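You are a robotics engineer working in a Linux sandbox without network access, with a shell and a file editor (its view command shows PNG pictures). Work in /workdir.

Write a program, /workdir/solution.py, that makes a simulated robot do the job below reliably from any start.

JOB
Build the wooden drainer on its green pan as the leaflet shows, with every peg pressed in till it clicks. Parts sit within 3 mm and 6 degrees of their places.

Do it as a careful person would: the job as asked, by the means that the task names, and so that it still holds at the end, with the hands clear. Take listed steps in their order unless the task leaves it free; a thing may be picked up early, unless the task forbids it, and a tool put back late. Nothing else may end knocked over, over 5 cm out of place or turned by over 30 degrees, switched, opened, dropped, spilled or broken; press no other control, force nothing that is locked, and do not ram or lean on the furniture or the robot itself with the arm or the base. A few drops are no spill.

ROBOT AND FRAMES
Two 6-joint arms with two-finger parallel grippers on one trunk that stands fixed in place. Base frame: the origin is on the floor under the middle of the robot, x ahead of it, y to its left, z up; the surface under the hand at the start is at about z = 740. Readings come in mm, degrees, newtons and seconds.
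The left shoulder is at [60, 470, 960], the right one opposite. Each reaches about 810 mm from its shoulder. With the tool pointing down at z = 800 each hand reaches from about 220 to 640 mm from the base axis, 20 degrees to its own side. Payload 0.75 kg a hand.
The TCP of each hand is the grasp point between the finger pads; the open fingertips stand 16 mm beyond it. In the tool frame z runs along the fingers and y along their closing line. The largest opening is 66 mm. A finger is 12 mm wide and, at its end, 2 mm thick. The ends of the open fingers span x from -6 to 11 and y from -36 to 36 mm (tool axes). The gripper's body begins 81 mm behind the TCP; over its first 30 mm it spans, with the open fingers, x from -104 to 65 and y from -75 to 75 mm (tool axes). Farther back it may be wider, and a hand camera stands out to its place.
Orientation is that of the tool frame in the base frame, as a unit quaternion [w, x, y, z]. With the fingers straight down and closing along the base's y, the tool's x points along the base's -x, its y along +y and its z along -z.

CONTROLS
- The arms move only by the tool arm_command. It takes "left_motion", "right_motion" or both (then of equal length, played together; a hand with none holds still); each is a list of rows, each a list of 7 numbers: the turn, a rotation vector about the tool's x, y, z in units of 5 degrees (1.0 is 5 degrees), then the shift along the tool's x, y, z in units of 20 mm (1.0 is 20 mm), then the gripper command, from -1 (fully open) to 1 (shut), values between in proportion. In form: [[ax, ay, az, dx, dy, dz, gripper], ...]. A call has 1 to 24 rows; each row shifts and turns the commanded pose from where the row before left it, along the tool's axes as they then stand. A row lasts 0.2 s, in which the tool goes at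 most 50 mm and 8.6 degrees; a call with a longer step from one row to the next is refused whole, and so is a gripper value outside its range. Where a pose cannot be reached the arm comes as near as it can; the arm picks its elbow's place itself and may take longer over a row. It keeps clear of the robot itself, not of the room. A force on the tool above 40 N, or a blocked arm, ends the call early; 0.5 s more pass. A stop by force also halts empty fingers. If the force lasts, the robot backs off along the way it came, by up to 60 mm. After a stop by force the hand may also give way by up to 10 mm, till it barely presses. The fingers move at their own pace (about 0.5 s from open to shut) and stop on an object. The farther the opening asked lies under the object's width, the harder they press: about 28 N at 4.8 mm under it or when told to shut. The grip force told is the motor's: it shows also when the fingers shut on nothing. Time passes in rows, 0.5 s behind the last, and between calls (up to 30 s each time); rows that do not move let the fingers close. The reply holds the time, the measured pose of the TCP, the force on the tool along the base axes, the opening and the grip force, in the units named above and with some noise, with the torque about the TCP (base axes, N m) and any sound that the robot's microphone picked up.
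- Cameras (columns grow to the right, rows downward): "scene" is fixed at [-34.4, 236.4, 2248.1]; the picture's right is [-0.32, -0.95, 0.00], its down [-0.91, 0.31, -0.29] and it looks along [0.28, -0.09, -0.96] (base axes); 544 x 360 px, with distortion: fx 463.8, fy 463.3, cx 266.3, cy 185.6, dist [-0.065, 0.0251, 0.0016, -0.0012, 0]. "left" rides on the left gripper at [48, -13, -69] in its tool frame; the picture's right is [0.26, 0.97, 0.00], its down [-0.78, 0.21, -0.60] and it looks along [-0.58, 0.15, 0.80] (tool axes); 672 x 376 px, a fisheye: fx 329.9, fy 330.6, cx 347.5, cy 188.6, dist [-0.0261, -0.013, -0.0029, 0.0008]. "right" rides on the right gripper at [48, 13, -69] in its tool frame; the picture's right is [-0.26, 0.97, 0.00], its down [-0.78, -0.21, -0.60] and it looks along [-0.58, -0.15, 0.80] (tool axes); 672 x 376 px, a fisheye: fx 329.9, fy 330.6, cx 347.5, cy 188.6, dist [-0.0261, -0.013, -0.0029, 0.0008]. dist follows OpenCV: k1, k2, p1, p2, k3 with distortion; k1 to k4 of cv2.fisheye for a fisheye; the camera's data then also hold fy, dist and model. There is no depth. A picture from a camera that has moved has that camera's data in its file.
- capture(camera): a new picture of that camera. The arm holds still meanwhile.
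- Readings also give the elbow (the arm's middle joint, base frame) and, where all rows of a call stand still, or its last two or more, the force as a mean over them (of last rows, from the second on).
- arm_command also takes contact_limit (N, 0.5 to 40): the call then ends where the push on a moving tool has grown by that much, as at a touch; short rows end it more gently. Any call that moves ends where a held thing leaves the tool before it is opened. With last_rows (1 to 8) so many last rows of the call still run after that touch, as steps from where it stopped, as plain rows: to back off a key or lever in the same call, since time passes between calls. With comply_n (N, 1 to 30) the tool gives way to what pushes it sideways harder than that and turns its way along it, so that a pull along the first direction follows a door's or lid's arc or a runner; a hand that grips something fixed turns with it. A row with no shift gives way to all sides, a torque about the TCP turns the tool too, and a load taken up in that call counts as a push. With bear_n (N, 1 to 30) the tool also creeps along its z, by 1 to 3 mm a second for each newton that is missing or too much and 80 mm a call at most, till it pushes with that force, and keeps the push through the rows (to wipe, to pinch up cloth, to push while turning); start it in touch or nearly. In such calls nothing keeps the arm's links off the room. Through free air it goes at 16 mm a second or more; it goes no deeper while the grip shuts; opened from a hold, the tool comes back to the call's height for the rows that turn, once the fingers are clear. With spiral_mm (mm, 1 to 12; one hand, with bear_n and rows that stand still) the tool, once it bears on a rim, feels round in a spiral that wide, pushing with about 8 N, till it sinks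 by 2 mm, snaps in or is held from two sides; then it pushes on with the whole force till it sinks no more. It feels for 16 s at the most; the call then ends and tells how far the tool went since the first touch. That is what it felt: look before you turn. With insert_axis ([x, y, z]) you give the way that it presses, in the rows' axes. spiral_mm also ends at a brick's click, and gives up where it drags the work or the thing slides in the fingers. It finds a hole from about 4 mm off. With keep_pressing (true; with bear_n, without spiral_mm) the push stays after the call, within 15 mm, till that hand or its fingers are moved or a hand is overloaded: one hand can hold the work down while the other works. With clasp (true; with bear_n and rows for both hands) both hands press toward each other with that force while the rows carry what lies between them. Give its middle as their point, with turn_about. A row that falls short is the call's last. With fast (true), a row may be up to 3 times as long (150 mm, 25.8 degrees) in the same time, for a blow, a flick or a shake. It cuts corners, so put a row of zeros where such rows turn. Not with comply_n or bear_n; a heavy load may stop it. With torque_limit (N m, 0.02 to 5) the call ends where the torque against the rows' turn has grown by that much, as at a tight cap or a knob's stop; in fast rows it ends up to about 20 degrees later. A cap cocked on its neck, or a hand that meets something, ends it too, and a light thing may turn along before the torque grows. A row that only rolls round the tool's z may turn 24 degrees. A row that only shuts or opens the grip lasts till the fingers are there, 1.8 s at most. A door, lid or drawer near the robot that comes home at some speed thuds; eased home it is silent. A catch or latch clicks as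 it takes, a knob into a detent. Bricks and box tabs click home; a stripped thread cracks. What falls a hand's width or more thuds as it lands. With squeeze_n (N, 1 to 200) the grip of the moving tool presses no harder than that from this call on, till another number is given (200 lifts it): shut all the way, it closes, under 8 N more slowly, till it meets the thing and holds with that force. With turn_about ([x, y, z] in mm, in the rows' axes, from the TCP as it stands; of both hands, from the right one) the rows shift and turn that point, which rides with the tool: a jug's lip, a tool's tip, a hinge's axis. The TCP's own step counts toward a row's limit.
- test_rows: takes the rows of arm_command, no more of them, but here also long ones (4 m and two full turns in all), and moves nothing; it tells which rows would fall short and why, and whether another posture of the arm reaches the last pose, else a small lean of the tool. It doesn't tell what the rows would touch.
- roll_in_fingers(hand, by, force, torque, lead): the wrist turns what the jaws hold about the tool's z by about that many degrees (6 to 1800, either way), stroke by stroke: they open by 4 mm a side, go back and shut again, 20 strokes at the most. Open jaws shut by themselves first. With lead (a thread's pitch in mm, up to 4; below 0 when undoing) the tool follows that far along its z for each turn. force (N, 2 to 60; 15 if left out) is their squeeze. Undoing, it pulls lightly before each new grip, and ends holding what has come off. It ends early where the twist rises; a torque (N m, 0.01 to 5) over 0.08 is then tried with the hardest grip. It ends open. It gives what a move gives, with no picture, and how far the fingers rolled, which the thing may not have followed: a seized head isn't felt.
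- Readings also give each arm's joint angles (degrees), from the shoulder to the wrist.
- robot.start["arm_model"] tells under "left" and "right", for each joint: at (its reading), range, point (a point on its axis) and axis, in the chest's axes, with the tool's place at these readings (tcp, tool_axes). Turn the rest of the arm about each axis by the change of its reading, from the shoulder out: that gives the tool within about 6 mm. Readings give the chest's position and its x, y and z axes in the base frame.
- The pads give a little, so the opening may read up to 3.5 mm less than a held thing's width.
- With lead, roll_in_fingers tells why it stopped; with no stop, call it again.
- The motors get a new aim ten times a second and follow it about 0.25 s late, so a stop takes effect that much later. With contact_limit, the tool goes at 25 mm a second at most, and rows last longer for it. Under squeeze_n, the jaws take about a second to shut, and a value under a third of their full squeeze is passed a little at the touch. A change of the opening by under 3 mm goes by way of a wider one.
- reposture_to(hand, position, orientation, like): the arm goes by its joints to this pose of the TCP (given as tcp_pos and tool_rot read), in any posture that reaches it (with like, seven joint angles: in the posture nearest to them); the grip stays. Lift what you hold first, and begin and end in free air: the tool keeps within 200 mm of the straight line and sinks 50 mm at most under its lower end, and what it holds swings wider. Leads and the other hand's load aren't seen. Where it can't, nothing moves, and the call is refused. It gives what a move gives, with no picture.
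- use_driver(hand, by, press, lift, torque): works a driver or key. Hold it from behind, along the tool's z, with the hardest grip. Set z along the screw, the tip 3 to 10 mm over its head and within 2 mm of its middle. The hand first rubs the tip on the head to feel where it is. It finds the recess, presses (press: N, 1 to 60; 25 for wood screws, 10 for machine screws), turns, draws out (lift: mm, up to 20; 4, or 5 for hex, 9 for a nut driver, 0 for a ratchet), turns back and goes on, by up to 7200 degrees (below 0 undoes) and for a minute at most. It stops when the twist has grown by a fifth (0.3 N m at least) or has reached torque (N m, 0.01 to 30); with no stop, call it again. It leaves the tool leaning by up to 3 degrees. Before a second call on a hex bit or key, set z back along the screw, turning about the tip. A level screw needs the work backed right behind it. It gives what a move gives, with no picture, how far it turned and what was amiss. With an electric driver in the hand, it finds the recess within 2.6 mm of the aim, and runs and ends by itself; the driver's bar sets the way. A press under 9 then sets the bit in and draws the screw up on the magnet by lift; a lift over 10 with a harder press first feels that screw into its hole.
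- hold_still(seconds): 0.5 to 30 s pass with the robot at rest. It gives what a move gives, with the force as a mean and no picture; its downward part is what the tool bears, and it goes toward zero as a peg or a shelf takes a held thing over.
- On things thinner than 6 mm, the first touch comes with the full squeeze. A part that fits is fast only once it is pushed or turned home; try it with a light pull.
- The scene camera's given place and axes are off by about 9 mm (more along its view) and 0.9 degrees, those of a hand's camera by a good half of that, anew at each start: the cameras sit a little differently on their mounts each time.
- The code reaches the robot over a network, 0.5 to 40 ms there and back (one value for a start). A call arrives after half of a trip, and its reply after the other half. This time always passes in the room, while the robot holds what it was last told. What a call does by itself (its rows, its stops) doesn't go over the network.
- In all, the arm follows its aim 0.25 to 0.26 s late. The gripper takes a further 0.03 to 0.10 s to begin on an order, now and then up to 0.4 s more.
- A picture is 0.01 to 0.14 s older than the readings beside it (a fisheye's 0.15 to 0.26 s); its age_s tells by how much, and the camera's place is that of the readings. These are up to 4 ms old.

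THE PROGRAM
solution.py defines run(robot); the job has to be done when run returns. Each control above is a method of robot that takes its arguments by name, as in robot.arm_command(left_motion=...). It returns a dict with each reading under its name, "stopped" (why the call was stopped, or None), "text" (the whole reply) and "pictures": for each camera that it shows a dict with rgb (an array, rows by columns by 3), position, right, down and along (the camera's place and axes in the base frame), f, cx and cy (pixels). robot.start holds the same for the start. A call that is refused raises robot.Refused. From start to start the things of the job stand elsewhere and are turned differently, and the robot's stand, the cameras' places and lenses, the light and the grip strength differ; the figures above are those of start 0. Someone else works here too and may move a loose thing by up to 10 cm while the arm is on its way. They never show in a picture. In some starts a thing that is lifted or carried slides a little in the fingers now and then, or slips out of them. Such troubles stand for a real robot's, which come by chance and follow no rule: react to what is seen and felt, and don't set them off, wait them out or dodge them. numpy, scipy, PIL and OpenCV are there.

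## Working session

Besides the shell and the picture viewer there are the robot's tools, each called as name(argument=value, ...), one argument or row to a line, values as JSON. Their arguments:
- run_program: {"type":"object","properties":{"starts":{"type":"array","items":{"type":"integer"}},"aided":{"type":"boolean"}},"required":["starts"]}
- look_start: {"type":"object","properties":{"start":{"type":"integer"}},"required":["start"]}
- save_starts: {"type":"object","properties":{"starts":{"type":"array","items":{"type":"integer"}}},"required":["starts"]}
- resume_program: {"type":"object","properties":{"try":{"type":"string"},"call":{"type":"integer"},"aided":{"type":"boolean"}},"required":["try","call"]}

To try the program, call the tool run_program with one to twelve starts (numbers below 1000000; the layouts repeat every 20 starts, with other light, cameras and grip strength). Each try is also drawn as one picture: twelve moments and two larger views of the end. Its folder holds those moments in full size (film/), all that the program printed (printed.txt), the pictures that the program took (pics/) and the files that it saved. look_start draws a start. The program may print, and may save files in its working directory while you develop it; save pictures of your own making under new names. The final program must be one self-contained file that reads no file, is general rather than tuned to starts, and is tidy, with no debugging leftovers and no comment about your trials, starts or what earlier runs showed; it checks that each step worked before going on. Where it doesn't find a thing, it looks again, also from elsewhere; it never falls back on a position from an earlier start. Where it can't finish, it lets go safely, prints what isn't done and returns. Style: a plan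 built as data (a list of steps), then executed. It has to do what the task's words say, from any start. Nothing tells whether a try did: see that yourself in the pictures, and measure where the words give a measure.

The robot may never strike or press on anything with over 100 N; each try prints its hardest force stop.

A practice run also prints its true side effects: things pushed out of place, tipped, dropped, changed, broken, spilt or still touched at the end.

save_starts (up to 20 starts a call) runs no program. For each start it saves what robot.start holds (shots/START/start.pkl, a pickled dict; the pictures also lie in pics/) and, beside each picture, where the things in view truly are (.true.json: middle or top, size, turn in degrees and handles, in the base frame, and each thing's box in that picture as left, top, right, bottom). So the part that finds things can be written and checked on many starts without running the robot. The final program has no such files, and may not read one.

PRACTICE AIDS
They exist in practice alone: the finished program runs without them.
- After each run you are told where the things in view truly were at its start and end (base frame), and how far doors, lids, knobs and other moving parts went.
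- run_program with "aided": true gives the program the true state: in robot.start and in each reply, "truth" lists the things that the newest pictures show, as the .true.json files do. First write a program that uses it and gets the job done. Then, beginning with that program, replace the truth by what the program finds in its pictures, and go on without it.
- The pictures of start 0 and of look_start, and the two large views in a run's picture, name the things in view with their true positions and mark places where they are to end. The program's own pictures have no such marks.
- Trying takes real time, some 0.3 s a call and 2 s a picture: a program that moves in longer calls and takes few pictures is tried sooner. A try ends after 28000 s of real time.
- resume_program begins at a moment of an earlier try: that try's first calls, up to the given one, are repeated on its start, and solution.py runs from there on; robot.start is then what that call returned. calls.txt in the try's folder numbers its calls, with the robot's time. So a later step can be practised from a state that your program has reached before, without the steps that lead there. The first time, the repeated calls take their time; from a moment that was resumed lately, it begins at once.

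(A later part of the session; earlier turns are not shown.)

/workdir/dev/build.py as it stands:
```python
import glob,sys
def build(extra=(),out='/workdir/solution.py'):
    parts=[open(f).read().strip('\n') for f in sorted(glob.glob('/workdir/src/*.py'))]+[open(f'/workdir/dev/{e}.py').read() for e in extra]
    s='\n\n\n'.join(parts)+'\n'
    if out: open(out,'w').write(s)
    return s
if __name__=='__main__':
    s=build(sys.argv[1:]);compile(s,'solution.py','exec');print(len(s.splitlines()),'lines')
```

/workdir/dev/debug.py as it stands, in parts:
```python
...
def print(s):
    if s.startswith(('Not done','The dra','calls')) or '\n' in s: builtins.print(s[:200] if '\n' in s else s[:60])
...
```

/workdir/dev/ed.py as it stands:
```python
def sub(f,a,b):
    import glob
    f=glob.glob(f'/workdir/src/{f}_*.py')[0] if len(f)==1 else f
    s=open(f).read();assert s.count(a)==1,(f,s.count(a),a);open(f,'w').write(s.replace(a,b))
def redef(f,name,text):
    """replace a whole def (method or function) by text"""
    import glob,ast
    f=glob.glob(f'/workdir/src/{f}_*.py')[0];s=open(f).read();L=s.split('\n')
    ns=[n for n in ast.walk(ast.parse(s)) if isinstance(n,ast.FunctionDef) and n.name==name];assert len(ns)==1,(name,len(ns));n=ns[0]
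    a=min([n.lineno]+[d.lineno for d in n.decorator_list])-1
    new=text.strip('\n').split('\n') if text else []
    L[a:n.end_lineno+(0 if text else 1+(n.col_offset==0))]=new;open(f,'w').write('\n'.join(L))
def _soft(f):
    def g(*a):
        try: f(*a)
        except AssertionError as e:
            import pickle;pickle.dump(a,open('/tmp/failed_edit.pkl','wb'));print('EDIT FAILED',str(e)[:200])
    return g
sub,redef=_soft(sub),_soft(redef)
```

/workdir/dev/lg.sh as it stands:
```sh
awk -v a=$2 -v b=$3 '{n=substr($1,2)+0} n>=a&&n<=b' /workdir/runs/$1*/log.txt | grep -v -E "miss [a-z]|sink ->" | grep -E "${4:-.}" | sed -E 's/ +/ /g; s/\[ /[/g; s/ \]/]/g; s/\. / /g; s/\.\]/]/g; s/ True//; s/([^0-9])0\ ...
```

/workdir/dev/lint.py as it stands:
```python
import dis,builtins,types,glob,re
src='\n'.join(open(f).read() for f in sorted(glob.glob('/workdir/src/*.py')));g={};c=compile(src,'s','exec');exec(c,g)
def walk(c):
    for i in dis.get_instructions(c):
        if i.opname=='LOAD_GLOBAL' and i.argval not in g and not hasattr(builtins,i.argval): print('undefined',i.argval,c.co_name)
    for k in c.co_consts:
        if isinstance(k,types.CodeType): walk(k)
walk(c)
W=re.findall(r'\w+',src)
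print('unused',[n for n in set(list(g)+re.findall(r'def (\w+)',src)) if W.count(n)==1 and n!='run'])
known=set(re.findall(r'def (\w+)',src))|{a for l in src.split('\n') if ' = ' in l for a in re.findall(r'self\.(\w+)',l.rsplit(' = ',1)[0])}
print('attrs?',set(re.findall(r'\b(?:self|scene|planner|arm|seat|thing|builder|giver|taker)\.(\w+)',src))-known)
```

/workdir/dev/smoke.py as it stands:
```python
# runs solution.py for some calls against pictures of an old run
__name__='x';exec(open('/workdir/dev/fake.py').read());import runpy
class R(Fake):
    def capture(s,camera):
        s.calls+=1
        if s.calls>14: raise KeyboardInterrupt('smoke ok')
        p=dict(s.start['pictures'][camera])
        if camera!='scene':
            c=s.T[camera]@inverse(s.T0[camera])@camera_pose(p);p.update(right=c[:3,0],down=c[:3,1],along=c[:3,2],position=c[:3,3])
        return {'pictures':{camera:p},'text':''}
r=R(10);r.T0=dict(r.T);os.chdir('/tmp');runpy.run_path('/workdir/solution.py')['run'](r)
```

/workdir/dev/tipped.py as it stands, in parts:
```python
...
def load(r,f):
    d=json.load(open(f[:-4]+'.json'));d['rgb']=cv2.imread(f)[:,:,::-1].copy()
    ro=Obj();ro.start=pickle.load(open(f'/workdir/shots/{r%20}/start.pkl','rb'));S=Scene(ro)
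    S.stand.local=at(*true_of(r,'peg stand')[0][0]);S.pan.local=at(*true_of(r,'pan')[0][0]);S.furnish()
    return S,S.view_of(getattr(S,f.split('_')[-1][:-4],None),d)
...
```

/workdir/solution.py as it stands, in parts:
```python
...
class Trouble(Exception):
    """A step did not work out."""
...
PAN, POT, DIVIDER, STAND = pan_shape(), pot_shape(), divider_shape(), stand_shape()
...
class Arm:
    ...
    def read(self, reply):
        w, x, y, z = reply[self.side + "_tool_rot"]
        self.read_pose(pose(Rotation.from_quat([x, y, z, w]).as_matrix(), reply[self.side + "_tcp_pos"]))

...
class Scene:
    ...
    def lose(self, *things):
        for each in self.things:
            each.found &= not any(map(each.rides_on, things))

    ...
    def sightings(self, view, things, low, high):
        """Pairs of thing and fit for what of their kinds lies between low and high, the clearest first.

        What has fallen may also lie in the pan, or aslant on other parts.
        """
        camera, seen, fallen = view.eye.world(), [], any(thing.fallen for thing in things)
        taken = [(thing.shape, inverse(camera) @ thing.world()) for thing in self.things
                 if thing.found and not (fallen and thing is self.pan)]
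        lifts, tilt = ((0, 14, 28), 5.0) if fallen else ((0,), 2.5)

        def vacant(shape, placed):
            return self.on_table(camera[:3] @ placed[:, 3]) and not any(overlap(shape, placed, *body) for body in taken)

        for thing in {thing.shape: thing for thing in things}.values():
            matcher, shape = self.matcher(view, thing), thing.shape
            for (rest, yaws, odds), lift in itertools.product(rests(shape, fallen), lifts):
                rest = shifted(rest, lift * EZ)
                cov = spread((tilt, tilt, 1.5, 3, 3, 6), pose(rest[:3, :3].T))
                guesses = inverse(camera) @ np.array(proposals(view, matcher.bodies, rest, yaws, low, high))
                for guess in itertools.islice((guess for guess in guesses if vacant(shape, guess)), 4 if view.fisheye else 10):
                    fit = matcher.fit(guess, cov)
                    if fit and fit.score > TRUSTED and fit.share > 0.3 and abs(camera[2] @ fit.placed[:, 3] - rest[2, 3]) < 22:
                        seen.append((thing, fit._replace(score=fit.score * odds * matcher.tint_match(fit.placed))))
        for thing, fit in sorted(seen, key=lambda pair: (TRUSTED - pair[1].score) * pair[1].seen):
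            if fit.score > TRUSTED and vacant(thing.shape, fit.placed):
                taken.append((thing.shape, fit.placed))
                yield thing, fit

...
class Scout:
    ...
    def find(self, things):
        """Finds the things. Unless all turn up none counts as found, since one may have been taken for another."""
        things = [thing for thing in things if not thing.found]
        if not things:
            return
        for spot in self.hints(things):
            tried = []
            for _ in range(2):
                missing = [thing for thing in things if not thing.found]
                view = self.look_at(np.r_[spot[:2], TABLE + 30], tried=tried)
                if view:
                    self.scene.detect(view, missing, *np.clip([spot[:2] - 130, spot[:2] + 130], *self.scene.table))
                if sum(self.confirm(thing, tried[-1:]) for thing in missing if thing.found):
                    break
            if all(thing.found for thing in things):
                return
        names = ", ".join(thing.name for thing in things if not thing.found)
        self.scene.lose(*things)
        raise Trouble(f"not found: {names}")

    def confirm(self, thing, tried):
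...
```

run_program(
  starts=[7,11,0,2,10,14,16,19],
  aided=true,
)

```text
start 7: the program ran to its end; ended at 822 s after 502 calls; force stops 0; side effects: none; picture: runs/039_start7/film.png
truly, at the start (base frame, mm): green drainer pan middle [554.0, 15.0, 747.0], turned -89.0 degrees; notched bearer middle [548.0, 289.0, 761.0], turned 96.0 degrees; notched bearer middle [566.0, 235.0, 761.0], turned 97.0 degrees; plate rail middle [531.0, 484.0, 757.0], turned -170.0 degrees; plate rail middle [547.0, 353.0, 760.0], turned 4.0 degrees; glass rail middle [544.0, 403.0, 760.0], turned 4.0 degrees; cream cutlery pot middle [489.0, -508.0, 782.0], turned -127.0 degrees; green pot divider middle [625.0, -248.0, 798.0], turned -90.0 degrees; short drainer peg middle [420.0, -218.0, 786.0], turned -90.0 degrees; short drainer peg middle [420.0, -264.0, 786.0], turned -90.0 degrees; short drainer peg middle [420.0, -310.0, 786.0], turned -90.0 degrees; short drainer peg middle [420.0, -356.0, 786.0], turned -90.0 degrees; short drainer peg middle [420.0, -402.0, 786.0], turned -90.0 degrees; short drainer peg middle [468.0, -218.0, 786.0], turned -90.0 degrees; short drainer peg middle [468.0, -264.0, 786.0], turned -90.0 degrees; short drainer peg middle [468.0, -310.0, 786.0], turned -90.0 degrees
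truly, at the end (base frame, mm): green drainer pan middle [444.0, 6.0, 747.0], turned -90.0 degrees; notched bearer middle [443.0, -53.0, 758.0], turned -90.0 degrees; notched bearer middle [443.0, 137.0, 758.0], turned 90.0 degrees; plate rail middle [381.0, 42.0, 765.0], turned 90.0 degrees; plate rail middle [443.0, 42.0, 765.0], turned -90.0 degrees; glass rail middle [505.0, 42.0, 765.0], turned -90.0 degrees; cream cutlery pot middle [444.0, -126.0, 787.0], turned -90.0 degrees; green pot divider middle [625.0, -248.0, 798.0], turned -90.0 degrees; short drainer peg middle [420.0, -218.0, 786.0], turned -90.0 degrees; short drainer peg middle [420.0, -264.0, 786.0], turned -90.0 degrees; short drainer peg middle [420.0, -310.0, 786.0], turned -90.0 degrees; short drainer peg middle [420.0, -356.0, 786.0], turned -90.0 degrees; short drainer peg middle [420.0, -402.0, 786.0], turned -90.0 degrees; short drainer peg middle [468.0, -218.0, 786.0], turned -90.0 degrees; short drainer peg middle [468.0, -264.0, 786.0], turned -90.0 degrees; short drainer peg middle [468.0, -310.0, 786.0], turned -90.0 degrees
dropped 6 failed []
calls 502 sim 822s real 804s cpu 109s

start 11: the program ran to its end; ended at 876 s after 569 calls; force stops 1, the hardest at 40 N; side effects: none; picture: runs/039_start11/film.png
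truly, at the start (base frame, mm): green drainer pan middle [474.0, 63.0, 747.0], turned -89.0 degrees; notched bearer middle [518.0, 613.0, 753.0], turned 99.0 degrees; notched bearer middle [425.0, 320.0, 761.0], turned 57.0 degrees; plate rail middle [490.0, 500.0, 760.0], turned 0.0 degrees; plate rail middle [500.0, 399.0, 760.0], turned 0.0 degrees; glass rail middle [476.0, 465.0, 760.0], turned 0.0 degrees; cream cutlery pot middle [656.0, -361.0, 789.0], turned 41.0 degrees; green pot divider middle [575.0, -198.0, 798.0], turned -90.0 degrees; short drainer peg middle [370.0, -168.0, 786.0], turned -90.0 degrees; short drainer peg middle [370.0, -214.0, 786.0], turned -90.0 degrees; short drainer peg middle [370.0, -260.0, 786.0], turned -90.0 degrees; short drainer peg middle [370.0, -306.0, 786.0], turned -90.0 degrees; short drainer peg middle [370.0, -352.0, 786.0], turned -90.0 degrees; short drainer peg middle [418.0, -168.0, 786.0], turned -90.0 degrees; short drainer peg middle [418.0, -214.0, 786.0], turned -90.0 degrees; short drainer peg middle [418.0, -260.0, 786.0], turned -90.0 degrees
truly, at the end (base frame, mm): green drainer pan middle [476.0, 63.0, 747.0], turned -89.0 degrees; notched bearer middle [477.0, 3.0, 758.0], turned -89.0 degrees; notched bearer middle [475.0, 193.0, 758.0], turned 91.0 degrees; plate rail middle [413.0, 98.0, 765.0], turned -89.0 degrees; plate rail middle [476.0, 98.0, 765.0], turned 91.0 degrees; glass rail middle [538.0, 99.0, 765.0], turned -90.0 degrees; cream cutlery pot middle [478.0, -69.0, 787.0], turned -89.0 degrees; green pot divider middle [575.0, -198.0, 798.0], turned -90.0 degrees; short drainer peg middle [370.0, -168.0, 786.0], turned -90.0 degrees; short drainer peg middle [370.0, -214.0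, 786.0], turned -90.0 degrees; short drainer peg middle [370.0, -260.0, 786.0], turned -90.0 degrees; short drainer peg middle [370.0, -306.0, 786.0], turned -90.0 degrees; short drainer peg middle [370.0, -352.0, 786.0], turned -90.0 degrees; short drainer peg middle [418.0, -168.0, 786.0], turned -90.0 degrees; short drainer peg middle [418.0, -214.0, 786.0], turned -90.0 degrees; short drainer peg middle [418.0, -260.0, 786.0], turned -90.0 degrees
dropped 6 failed []
calls 569 sim 876s real 914s cpu 109s

start 0: the program ran to its end; ended at 900 s after 564 calls; force stops 0; side effects: none; picture: runs/039_start0/film.png
truly, at the start (base frame, mm): green drainer pan middle [444.0, 112.0, 747.0], turned -95.0 degrees; notched bearer middle [476.0, 428.0, 761.0], turned -94.0 degrees; notched bearer middle [408.0, 361.0, 761.0], turned -93.0 degrees; plate rail middle [398.0, 640.0, 757.0], turned -141.0 degrees; plate rail middle [296.0, 154.0, 752.0], turned -90.0 degrees; glass rail middle [416.0, 510.0, 760.0], turned -3.0 degrees; cream cutlery pot middle [558.0, -278.0, 790.0], turned -12.0 degrees; green pot divider middle [525.0, -148.0, 798.0], turned -90.0 degrees; short drainer peg middle [320.0, -118.0, 786.0], turned -90.0 degrees; short drainer peg middle [320.0, -164.0, 786.0], turned -90.0 degrees; short drainer peg middle [320.0, -210.0, 786.0], turned -90.0 degrees; short drainer peg middle [320.0, -256.0, 786.0], turned -90.0 degrees; short drainer peg middle [320.0, -302.0, 786.0], turned -90.0 degrees; short drainer peg middle [368.0, -118.0, 786.0], turned -90.0 degrees; short drainer peg middle [368.0, -164.0, 786.0], turned -90.0 degrees; short drainer peg middle [368.0, -210.0, 786.0], turned -90.0 degrees
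truly, at the end (base frame, mm): green drainer pan middle [444.0, 112.0, 747.0], turned -95.0 degrees; notched bearer middle [438.0, 53.0, 758.0], turned 85.0 degrees; notched bearer middle [454.0, 242.0, 758.0], turned 85.0 degrees; plate rail middle [384.0, 153.0, 765.0], turned -95.0 degrees; plate rail middle [446.0, 147.0, 765.0], turned -95.0 degrees; glass rail middle [508.0, 142.0, 765.0], turned 85.0 degrees; cream cutlery pot middle [407.0, -415.0, 768.0], turned 166.0 degrees; green pot divider middle [525.0, -148.0, 798.0], turned -90.0 degrees; short drainer peg middle [320.0, -118.0, 786.0], turned -90.0 degrees; short drainer peg middle [320.0, -164.0, 786.0], turned -90.0 degrees; short drainer peg middle [320.0, -210.0, 786.0], turned -90.0 degrees; short drainer peg middle [320.0, -256.0, 786.0], turned -90.0 degrees; short drainer peg middle [320.0, -302.0, 786.0], turned -90.0 degrees; short drainer peg middle [368.0, -118.0, 786.0], turned -90.0 degrees; short drainer peg middle [368.0, -164.0, 786.0], turned -90.0 degrees; short drainer peg middle [368.0, -210.0, 786.0], turned -90.0 degrees
dropped 6 failed ['fit the pot']
calls 564 sim 900s real 884s cpu 105s

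start 2: the program ran to its end; ended at 974 s after 588 calls; force stops 0; side effects: none; picture: runs/039_start2/film.png
truly, at the start (base frame, mm): green drainer pan middle [513.0, 119.0, 747.0], turned 86.0 degrees; notched bearer middle [532.0, 399.0, 761.0], turned -96.0 degrees; notched bearer middle [527.0, 349.0, 761.0], turned -96.0 degrees; plate rail middle [495.0, 567.0, 760.0], turned -19.0 degrees; plate rail middle [537.0, 448.0, 760.0], turned -6.0 degrees; glass rail middle [541.0, 498.0, 760.0], turned -6.0 degrees; cream cutlery pot middle [602.0, -359.0, 788.0], turned -136.0 degrees; green pot divider middle [625.0, -148.0, 798.0], turned -90.0 degrees; short drainer peg middle [420.0, -118.0, 786.0], turned -90.0 degrees; short drainer peg middle [420.0, -164.0, 786.0], turned -90.0 degrees; short drainer peg middle [420.0, -210.0, 786.0], turned -90.0 degrees; short drainer peg middle [420.0, -256.0, 786.0], turned -90.0 degrees; short drainer peg middle [420.0, -302.0, 786.0], turned -90.0 degrees; short drainer peg middle [468.0, -118.0, 786.0], turned -90.0 degrees; short drainer peg middle [468.0, -164.0, 786.0], turned -90.0 degrees; short drainer peg middle [468.0, -210.0, 786.0], turned -90.0 degrees
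truly, at the end (base frame, mm): green drainer pan middle [445.0, 119.0, 747.0], turned 85.0 degrees; notched bearer middle [450.0, 179.0, 758.0], turned -95.0 degrees; notched bearer middle [434.0, -11.0, 758.0], turned -95.0 degrees; plate rail middle [504.0, 79.0, 765.0], turned -95.0 degrees; plate rail middle [441.0, 84.0, 765.0], turned -95.0 degrees; glass rail middle [379.0, 89.0, 765.0], turned -95.0 degrees; cream cutlery pot middle [456.0, 251.0, 787.0], turned -94.0 degrees; green pot divider middle [625.0, -148.0, 798.0], turned -90.0 degrees; short drainer peg middle [420.0, -210.0, 786.0], turned -90.0 degrees; short drainer peg middle [420.0, -256.0, 786.0], turned -90.0 degrees; short drainer peg middle [420.0, -302.0, 786.0], turned -90.0 degrees; short drainer peg middle [468.0, -118.0, 786.0], turned -90.0 degrees; short drainer peg middle [468.0, -164.0, 786.0], turned -90.0 degrees; short drainer peg middle [468.0, -210.0, 786.0], turned -90.0 degrees; short drainer peg middle [468.0, -256.0, 786.0], turned -90.0 degrees; short drainer peg middle [468.0, -302.0, 786.0], turned -90.0 degrees
dropped 6 failed []
calls 588 sim 974s real 1025s cpu 137s

start 10: the program ran to its end; ended at 856 s after 522 calls; force stops 0; side effects: none; picture: runs/039_start10/film.png
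truly, at the start (base frame, mm): green drainer pan middle [403.0, 41.0, 747.0], turned -93.0 degrees; notched bearer middle [475.0, 310.0, 761.0], turned -90.0 degrees; notched bearer middle [458.0, 255.0, 761.0], turned -83.0 degrees; plate rail middle [573.0, 543.0, 752.0], turned -173.0 degrees; plate rail middle [403.0, 363.0, 760.0], turned -1.0 degrees; glass rail middle [404.0, 413.0, 760.0], turned -1.0 degrees; cream cutlery pot middle [327.0, -460.0, 782.0], turned -91.0 degrees; green pot divider middle [475.0, -248.0, 798.0], turned -90.0 degrees; short drainer peg middle [270.0, -218.0, 786.0], turned -90.0 degrees; short drainer peg middle [270.0, -264.0, 786.0], turned -90.0 degrees; short drainer peg middle [270.0, -310.0, 786.0], turned -90.0 degrees; short drainer peg middle [270.0, -356.0, 786.0], turned -90.0 degrees; short drainer peg middle [270.0, -402.0, 786.0], turned -90.0 degrees; short drainer peg middle [318.0, -218.0, 786.0], turned -90.0 degrees; short drainer peg middle [318.0, -264.0, 786.0], turned -90.0 degrees; short drainer peg middle [318.0, -310.0, 786.0], turned -90.0 degrees
truly, at the end (base frame, mm): green drainer pan middle [403.0, 41.0, 747.0], turned -93.0 degrees; notched bearer middle [400.0, -19.0, 758.0], turned -93.0 degrees; notched bearer middle [409.0, 171.0, 758.0], turned -93.0 degrees; plate rail middle [343.0, 79.0, 765.0], turned 87.0 degrees; plate rail middle [404.0, 76.0, 765.0], turned -93.0 degrees; glass rail middle [466.0, 73.0, 765.0], turned -93.0 degrees; cream cutlery pot middle [397.0, -92.0, 787.0], turned -92.0 degrees; green pot divider middle [475.0, -248.0, 798.0], turned -90.0 degrees; short drainer peg middle [270.0, -218.0, 786.0], turned -90.0 degrees; short drainer peg middle [270.0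, -264.0, 786.0], turned -90.0 degrees; short drainer peg middle [270.0, -310.0, 786.0], turned -90.0 degrees; short drainer peg middle [270.0, -356.0, 786.0], turned -90.0 degrees; short drainer peg middle [270.0, -402.0, 786.0], turned -90.0 degrees; short drainer peg middle [318.0, -218.0, 786.0], turned -90.0 degrees; short drainer peg middle [318.0, -264.0, 786.0], turned -90.0 degrees; short drainer peg middle [318.0, -310.0, 786.0], turned -90.0 degrees
dropped 6 failed []
calls 522 sim 856s real 913s cpu 135s

start 14: the program ran to its end; ended at 1339 s after 715 calls; force stops 0; side effects: none; picture: runs/039_start14/film.png
truly, at the start (base frame, mm): green drainer pan middle [533.0, 28.0, 747.0], turned -83.0 degrees; notched bearer middle [522.0, 321.0, 761.0], turned -90.0 degrees; notched bearer middle [523.0, 271.0, 761.0], turned -90.0 degrees; plate rail middle [474.0, 553.0, 756.0], turned 36.0 degrees; plate rail middle [522.0, 371.0, 760.0], turned 0.0 degrees; glass rail middle [522.0, 421.0, 760.0], turned 0.0 degrees; cream cutlery pot middle [705.0, -356.0, 789.0], turned 109.0 degrees; green pot divider middle [625.0, -248.0, 798.0], turned -90.0 degrees; short drainer peg middle [420.0, -218.0, 786.0], turned -90.0 degrees; short drainer peg middle [420.0, -264.0, 786.0], turned -90.0 degrees; short drainer peg middle [420.0, -310.0, 786.0], turned -90.0 degrees; short drainer peg middle [420.0, -356.0, 786.0], turned -90.0 degrees; short drainer peg middle [420.0, -402.0, 786.0], turned -90.0 degrees; short drainer peg middle [468.0, -218.0, 786.0], turned -90.0 degrees; short drainer peg middle [468.0, -264.0, 786.0], turned -90.0 degrees; short drainer peg middle [468.0, -310.0, 786.0], turned -90.0 degrees
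truly, at the end (base frame, mm): green drainer pan middle [466.0, 15.0, 747.0], turned -83.0 degrees; notched bearer middle [475.0, -44.0, 758.0], turned -83.0 degrees; notched bearer middle [450.0, 144.0, 758.0], turned -83.0 degrees; plate rail middle [401.0, 42.0, 765.0], turned -83.0 degrees; plate rail middle [463.0, 50.0, 765.0], turned 97.0 degrees; glass rail middle [524.0, 58.0, 765.0], turned 97.0 degrees; cream cutlery pot middle [483.0, -116.0, 787.0], turned 97.0 degrees; green pot divider middle [625.0, -248.0, 798.0], turned -90.0 degrees; short drainer peg middle [420.0, -218.0, 786.0], turned -90.0 degrees; short drainer peg middle [420.0, -264.0, 786.0], turned -90.0 degrees; short drainer peg middle [420.0, -310.0, 786.0], turned -90.0 degrees; short drainer peg middle [420.0, -356.0, 786.0], turned -90.0 degrees; short drainer peg middle [420.0, -402.0, 786.0], turned -90.0 degrees; short drainer peg middle [468.0, -218.0, 786.0], turned -90.0 degrees; short drainer peg middle [468.0, -264.0, 786.0], turned -90.0 degrees; short drainer peg middle [468.0, -310.0, 786.0], turned -90.0 degrees
dropped 6 failed []
calls 715 sim 1339s real 1257s cpu 223s

start 16: the program ran to its end; ended at 903 s after 548 calls; force stops 0; side effects: none; picture: runs/039_start16/film.png
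truly, at the start (base frame, mm): green drainer pan middle [559.0, 126.0, 747.0], turned -87.0 degrees; notched bearer middle [562.0, 416.0, 761.0], turned 68.0 degrees; notched bearer middle [400.0, 124.0, 753.0], turned -13.0 degrees; plate rail middle [579.0, 635.0, 758.0], turned 151.0 degrees; plate rail middle [549.0, 495.0, 760.0], turned -9.0 degrees; glass rail middle [557.0, 544.0, 760.0], turned -9.0 degrees; cream cutlery pot middle [658.0, -311.0, 790.0], turned 178.0 degrees; green pot divider middle [625.0, -148.0, 798.0], turned -90.0 degrees; short drainer peg middle [420.0, -118.0, 786.0], turned -90.0 degrees; short drainer peg middle [420.0, -164.0, 786.0], turned -90.0 degrees; short drainer peg middle [420.0, -210.0, 786.0], turned -90.0 degrees; short drainer peg middle [420.0, -256.0, 786.0], turned -90.0 degrees; short drainer peg middle [420.0, -302.0, 786.0], turned -90.0 degrees; short drainer peg middle [468.0, -118.0, 786.0], turned -90.0 degrees; short drainer peg middle [468.0, -164.0, 786.0], turned -90.0 degrees; short drainer peg middle [468.0, -210.0, 786.0], turned -90.0 degrees
truly, at the end (base frame, mm): green drainer pan middle [499.0, 119.0, 747.0], turned -88.0 degrees; notched bearer middle [501.0, 60.0, 758.0], turned 92.0 degrees; notched bearer middle [493.0, 249.0, 758.0], turned 92.0 degrees; plate rail middle [435.0, 152.0, 765.0], turned 92.0 degrees; plate rail middle [497.0, 155.0, 765.0], turned -88.0 degrees; glass rail middle [559.0, 157.0, 765.0], turned -88.0 degrees; cream cutlery pot middle [504.0, -13.0, 787.0], turned -88.0 degrees; green pot divider middle [625.0, -148.0, 798.0], turned -90.0 degrees; short drainer peg middle [420.0, -118.0, 786.0], turned -90.0 degrees; short drainer peg middle [420.0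, -164.0, 786.0], turned -90.0 degrees; short drainer peg middle [420.0, -210.0, 786.0], turned -90.0 degrees; short drainer peg middle [420.0, -256.0, 786.0], turned -90.0 degrees; short drainer peg middle [420.0, -302.0, 786.0], turned -90.0 degrees; short drainer peg middle [468.0, -118.0, 786.0], turned -90.0 degrees; short drainer peg middle [468.0, -164.0, 786.0], turned -90.0 degrees; short drainer peg middle [468.0, -210.0, 786.0], turned -90.0 degrees
dropped 6 failed []
calls 548 sim 903s real 938s cpu 113s

start 19: the program ran to its end; ended at 968 s after 566 calls; force stops 0; side effects: none; picture: runs/039_start19/film.png
truly, at the start (base frame, mm): green drainer pan middle [452.0, 115.0, 747.0], turned -95.0 degrees; notched bearer middle [532.0, 419.0, 761.0], turned -84.0 degrees; notched bearer middle [388.0, 342.0, 761.0], turned 100.0 degrees; plate rail middle [557.0, 672.0, 752.0], turned 126.0 degrees; plate rail middle [494.0, 453.0, 760.0], turned 8.0 degrees; glass rail middle [414.0, 501.0, 760.0], turned 7.0 degrees; cream cutlery pot middle [600.0, -307.0, 789.0], turned 42.0 degrees; green pot divider middle [525.0, -148.0, 798.0], turned -90.0 degrees; short drainer peg middle [320.0, -118.0, 786.0], turned -90.0 degrees; short drainer peg middle [320.0, -164.0, 786.0], turned -90.0 degrees; short drainer peg middle [320.0, -210.0, 786.0], turned -90.0 degrees; short drainer peg middle [320.0, -256.0, 786.0], turned -90.0 degrees; short drainer peg middle [320.0, -302.0, 786.0], turned -90.0 degrees; short drainer peg middle [368.0, -118.0, 786.0], turned -90.0 degrees; short drainer peg middle [368.0, -164.0, 786.0], turned -90.0 degrees; short drainer peg middle [368.0, -210.0, 786.0], turned -90.0 degrees
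truly, at the end (base frame, mm): green drainer pan middle [452.0, 115.0, 747.0], turned -95.0 degrees; notched bearer middle [447.0, 55.0, 758.0], turned -95.0 degrees; notched bearer middle [463.0, 245.0, 758.0], turned -95.0 degrees; plate rail middle [393.0, 156.0, 765.0], turned -95.0 degrees; plate rail middle [455.0, 150.0, 765.0], turned -95.0 degrees; glass rail middle [516.0, 145.0, 765.0], turned -95.0 degrees; cream cutlery pot middle [440.0, -16.0, 787.0], turned -95.0 degrees; green pot divider middle [525.0, -148.0, 798.0], turned -90.0 degrees; short drainer peg middle [320.0, -118.0, 786.0], turned -90.0 degrees; short drainer peg middle [320.0, -164.0, 786.0], turned -90.0 degrees; short drainer peg middle [320.0, -210.0, 786.0], turned -90.0 degrees; short drainer peg middle [320.0, -256.0, 786.0], turned -90.0 degrees; short drainer peg middle [320.0, -302.0, 786.0], turned -90.0 degrees; short drainer peg middle [368.0, -118.0, 786.0], turned -90.0 degrees; short drainer peg middle [368.0, -164.0, 786.0], turned -90.0 degrees; short drainer peg middle [368.0, -210.0, 786.0], turned -90.0 degrees
dropped 6 failed []
calls 566 sim 968s real 951s cpu 141s
```

```bash
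cd /workdir && cp -r src bak/src11; for s in 7 11 0 2 10 14 16 19; do echo -n "$s: "; grep RESULT runs/039_start$s/log.txt | grep "fit the" | awk '{printf "%s ", $NF}'; grep uneven runs/039_start$s/log.txt | awk '{printf "h%s ", $3}'; grep TROUBLE runs/039_start$s/log.txt | grep -v slipped | sed 's/TROUBLE //; s/the //g' | cut -c1-42 | uniq -f1 | head -9 | tr '\n' ';'; echo; done; python dev/droplog.py 12 039_start0 | tail -2 | cut -c1-700
```

```text
7: 50 105 62 66 57 78 [428] pot is not where it was;
11: 67 87 101 78 55 100 h0.19 [263] left arm was stopped in row 4 (left ;
0: 83 93 56 112 80 66 h0.16 [342] glass rail is not gripped;[420] plate rail is not where it was;[522] right arm was out of reach;
2: 53 85 167 73 61 68 [176] bearer is not gripped;
10: 48 62 62 122 67 89 h0.26 [247] glass rail is not where it was;
14: 53 80 103 225 75 96 h0.15 [452] not found: glass rail;
16: 94 85 109 55 54 72 h0.31 
19: 106 47 93 66 57 109 
 509:DROP tip [ 440 -425 797] mouth toward 167 512:pot has slipped out of the right hand <TRUE [ 407 -415  768] y166 t90> 516:saw pot sc0.78 sh0.57 [ 477 -310 795] 0 8 516:saw pot sc0.75 [ 412 -415 771] 76 86 518:conf [0.81] 520:uneven 0.16 end toward 166 520:pick pot 522:right arm was out of reach 524:pick pot 526:right arm was out of reach 528:pick pot 562:RESULT fit the pot False 66 
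```

```bash
cd /workdir && sh dev/lg.sh 039_start0 520 532 '.' | cut -c1-330 | head -24; echo; sh dev/lg.sh 039_start11 250 265 'saw|conf|pick|seize|mov|TROUBLE|trk|width|hand' | cut -c1-200 | head -24; sed -n 1,46p src/d_belief.py; python - <<'E'
import pickle
s=pickle.load(open('/workdir/shots/0/start.pkl','rb'));m=s['arm_model']['right'];print([j['range'] for j in (m['joints'] if 'joints' in m else m.values()) if isinstance(j,dict) and 'range' in j])
E
```

```text
[520] trk R pot sc76 [.8 0 -.2 0 -1.2 -.1]
[520] uneven .16 end toward 166
[520] find_mouth ->
[520] confirm ->
[520] miss -> [-74.67 -63.9 62.18 51.54 -401.41 24.33]
[520] pick pot t=832
[520] seize right pot 26.5 t=832
[521] say right hand out of reach, approached as far as the arm can: row 20 (row 20: the arm would meet the robot's body; short by 16.0 mm and 3.0 deg
[522] mov r [361 -442 866] err [.3 -2.4 3.3] .6deg q [31 -2 155 -103 40 -14] F [0 0 0] [-7.2, -7.8, 2.9]
[522] TROUBLE the right arm was out of reach
[522] recover t=842
[524] find pan t=844
[524] find peg stand t=844
[524] find pot t=844
[524] miss -> [66 -77.11 -74.62 51.54 -401.41 24.33]
[524] pick pot t=844
[524] seize right pot 26.5 t=844
[525] say right hand out of reach, approached as far as the arm can: row 7 (row 7: the arm would meet the robot's body; short by 9.0 mm and 4.0 degree
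[526] say right hand out of reach, approached as far as the arm can: row 3 (row 3: the arm would meet the robot's body; short by 4.0 mm and 1.0 degree
[526] mov r [328 -448 842] err [-28.4 -5.2 -19.4] 19.0deg F [0 0 0] [14.3, 10.2, -14.9]
[526] TROUBLE the right arm was out of reach
[526] recover t=848
[528] find pan t=850
[528] find peg stand t=850

[253] mov l [489 134 993] err [-.8 -1.4 2.4] .4deg q [-31 37 51 -21 88 -76]
[254] saw plate rail sc.66 sh.90 [485 140 770] -79 65
[254] confirm plate rail t=429
[255] mov l [503 210 941] err [-.6 -.3 -.7] .4deg q [-17 42 58 -37 94 -25]
[256] conf [.8]
[256] confirm ->
[256] pick plate rail t=435
[256] seize left plate rail 26.0 t=435
[258] mov l [468 152 839] err [-.9 .5 -.9] .8deg q [-56 33 110 93 44 -47]
[259] trk L plate rail sc82 [-1.6 .4 -.5 .2 -.7 .3]
[260] mov l [466 154 805] err [-2.7 2.7 -.4] .4deg
[261] trk L plate rail sc82 [-.3 .2 0 -.2 .3 1.2]
[262] say stopped in row 4 (left hand): the force on the tool passed its limit at 40 N (the readings are from after the stop); the commanded pose is n
[263] mov l [467 153 818] err [1.8 -2.2 13.6] 1.5deg F [0 0 0] [7.0, -10.9, -10.3]
[263] TROUBLE the left arm was stopped in row 4 (left hand): the force on the tool passed its limit at 40 N (the readings are from after the stop); th
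[265] mov l [468 151 874] err [.8 -.8 12.2] 1.1deg F [0 0 0] [8.4, -9.8, -8.1]
# ---------------------------------------------------------------- kinematics
# Poses here are measured from the arm's shoulder.

SHOULDERS = {"left": (60.0, 470.0, 960.0), "right": (60.0, -470.0, 960.0)}
UPPER_ARM, FOREARM, HAND = np.array([59.6, 0.0, 300.0]), 300.0, 199.8
JOINT_LOW = np.array([-100.0, -60.0, 34.0, -168.0, 14.0, -168.0])
JOINT_HIGH = np.array([100.0, 64.0, 165.0, 168.0, 120.0, 168.0])


def chain(joints):
    """The frames of upper arm, forearm, wrist and tool."""
    waist, shoulder, elbow, roll, bend, spin = np.moveaxis(np.asarray(joints, float), -1, 0)
    upper = pose(rz(waist) @ ry(shoulder))
    fore = upper @ pose(ry(elbow - 90) @ rx(roll), UPPER_ARM)
    wrist = fore @ pose(ry(bend) @ rx(spin), FOREARM * EX)
    return upper, fore, wrist, wrist @ pose(ry(90), HAND * EX)


def joints_for(tool):
    """The joint angles that reach a tool pose, or a stretched arm that points there."""
    wrist = tool[..., :3, 3] - HAND * tool[..., :3, 2]
    upper, span = norm(UPPER_ARM), norm(wrist)

    def corner(near, far):
        return np.degrees(np.arccos(np.clip((near ** 2 + span ** 2 - far ** 2) / (2 * near * span), -1, 1)))

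    waist, lean = heading(wrist), angle_between(wrist, EZ)
    shoulder = lean - corner(upper, FOREARM) - angle_between(UPPER_ARM, EZ)
    pitch = lean + corner(FOREARM, upper)
    hand = ry(90 - pitch) @ rz(-waist) @ tool[..., :3, :3] @ ry(-90)
    wrist_angles = np.degrees([np.arctan2(hand[..., 1, 0], -hand[..., 2, 0]), np.arccos(np.clip(hand[..., 0, 0], -1, 1)),
                               np.arctan2(hand[..., 0, 1], hand[..., 0, 2])])
    return np.stack([waist, shoulder, pitch - shoulder, *wrist_angles], -1)


def joint_slopes(joints):
    """The tool's step, in its own axes, for one degree of each joint."""
    upper, fore, wrist, tool = chain(joints)
    axes = np.array([EZ, upper[:3, 1], upper[:3, 1], fore[:3, 0], fore[:3, 1], wrist[:3, 0]])
    levers = tool[:3, 3] - np.array([link[:3, 3] for link in (upper, upper, fore, fore, wrist, wrist)])
    return np.c_[axes @ tool[:3, :3], np.cross(axes, levers) @ tool[:3, :3] * RAD].T


def joint_room(joints):
    return np.minimum(joints - JOINT_LOW, JOINT_HIGH - joints).min(-1)

[]
```

```bash
cd /workdir && export OMP_NUM_THREADS=1 OPENBLAS_NUM_THREADS=1 && python - <<'E'
exec(open('/workdir/dev/ed.py').read())
sub('j','''        names = ", ".join(thing.name for thing in things if not thing.found)
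        self.scene.lose(*things)
        raise Trouble(f"not found: {names}")
''','''        missing = [thing for thing in things if not thing.found]
        for thing in missing:
            thing.fallen = thing.shape not in (PAN, STAND)
        self.scene.lose(*things)
        raise Trouble("not found: " + ", ".join(thing.name for thing in missing))
''')
sub('j','''        """Finds the things. Unless all turn up none counts as found, since one may have been taken for another."""
''','''        """Finds the things. Unless all turn up none counts as found, since one may have been taken for another.

        What is missing then is next looked for as if it had fallen.
        """
''')
sub('g','What has fallen may also lie in the pan, or aslant on other parts.','What has fallen may also lie in the pan or aslant on other parts, and the pot on its side.')
E
python dev/build.py && python dev/lint.py; python dev/smoke.py 2>&1 | tail -1; diff bak/solution_037.py solution.py | grep -c '^[<>]'; awk 'length>140' solution.py | wc -l; python dev/fake.py 2 7 | cut -c1-300; cp solution.py bak/solution_040.py; rm -rf bak/src12; cp -r src bak/src12
```

```text
2409 lines
unused []
attrs? {'arm'}
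KeyboardInterrupt: smoke ok
62
2
2 cpu43 t1310 c965 room4 slide-60 l8 l0 l0 l0 l8 r10 r30 rlrl0 r25 rlrl5 rlrl0 rlrl5 rlrl5 r25 r35 rlrl10 rlrl5 rlrl0 rl8 rlrl0 slide55 
7 cpu34 t825 c642 room1 slide-110 l0 l32 l0 l16 l0 rlrl5 r35 r25 rlrl0 r30 r25 r15 r10 r30 r20 r15 r5 r0 r0 r16 slide105 
```

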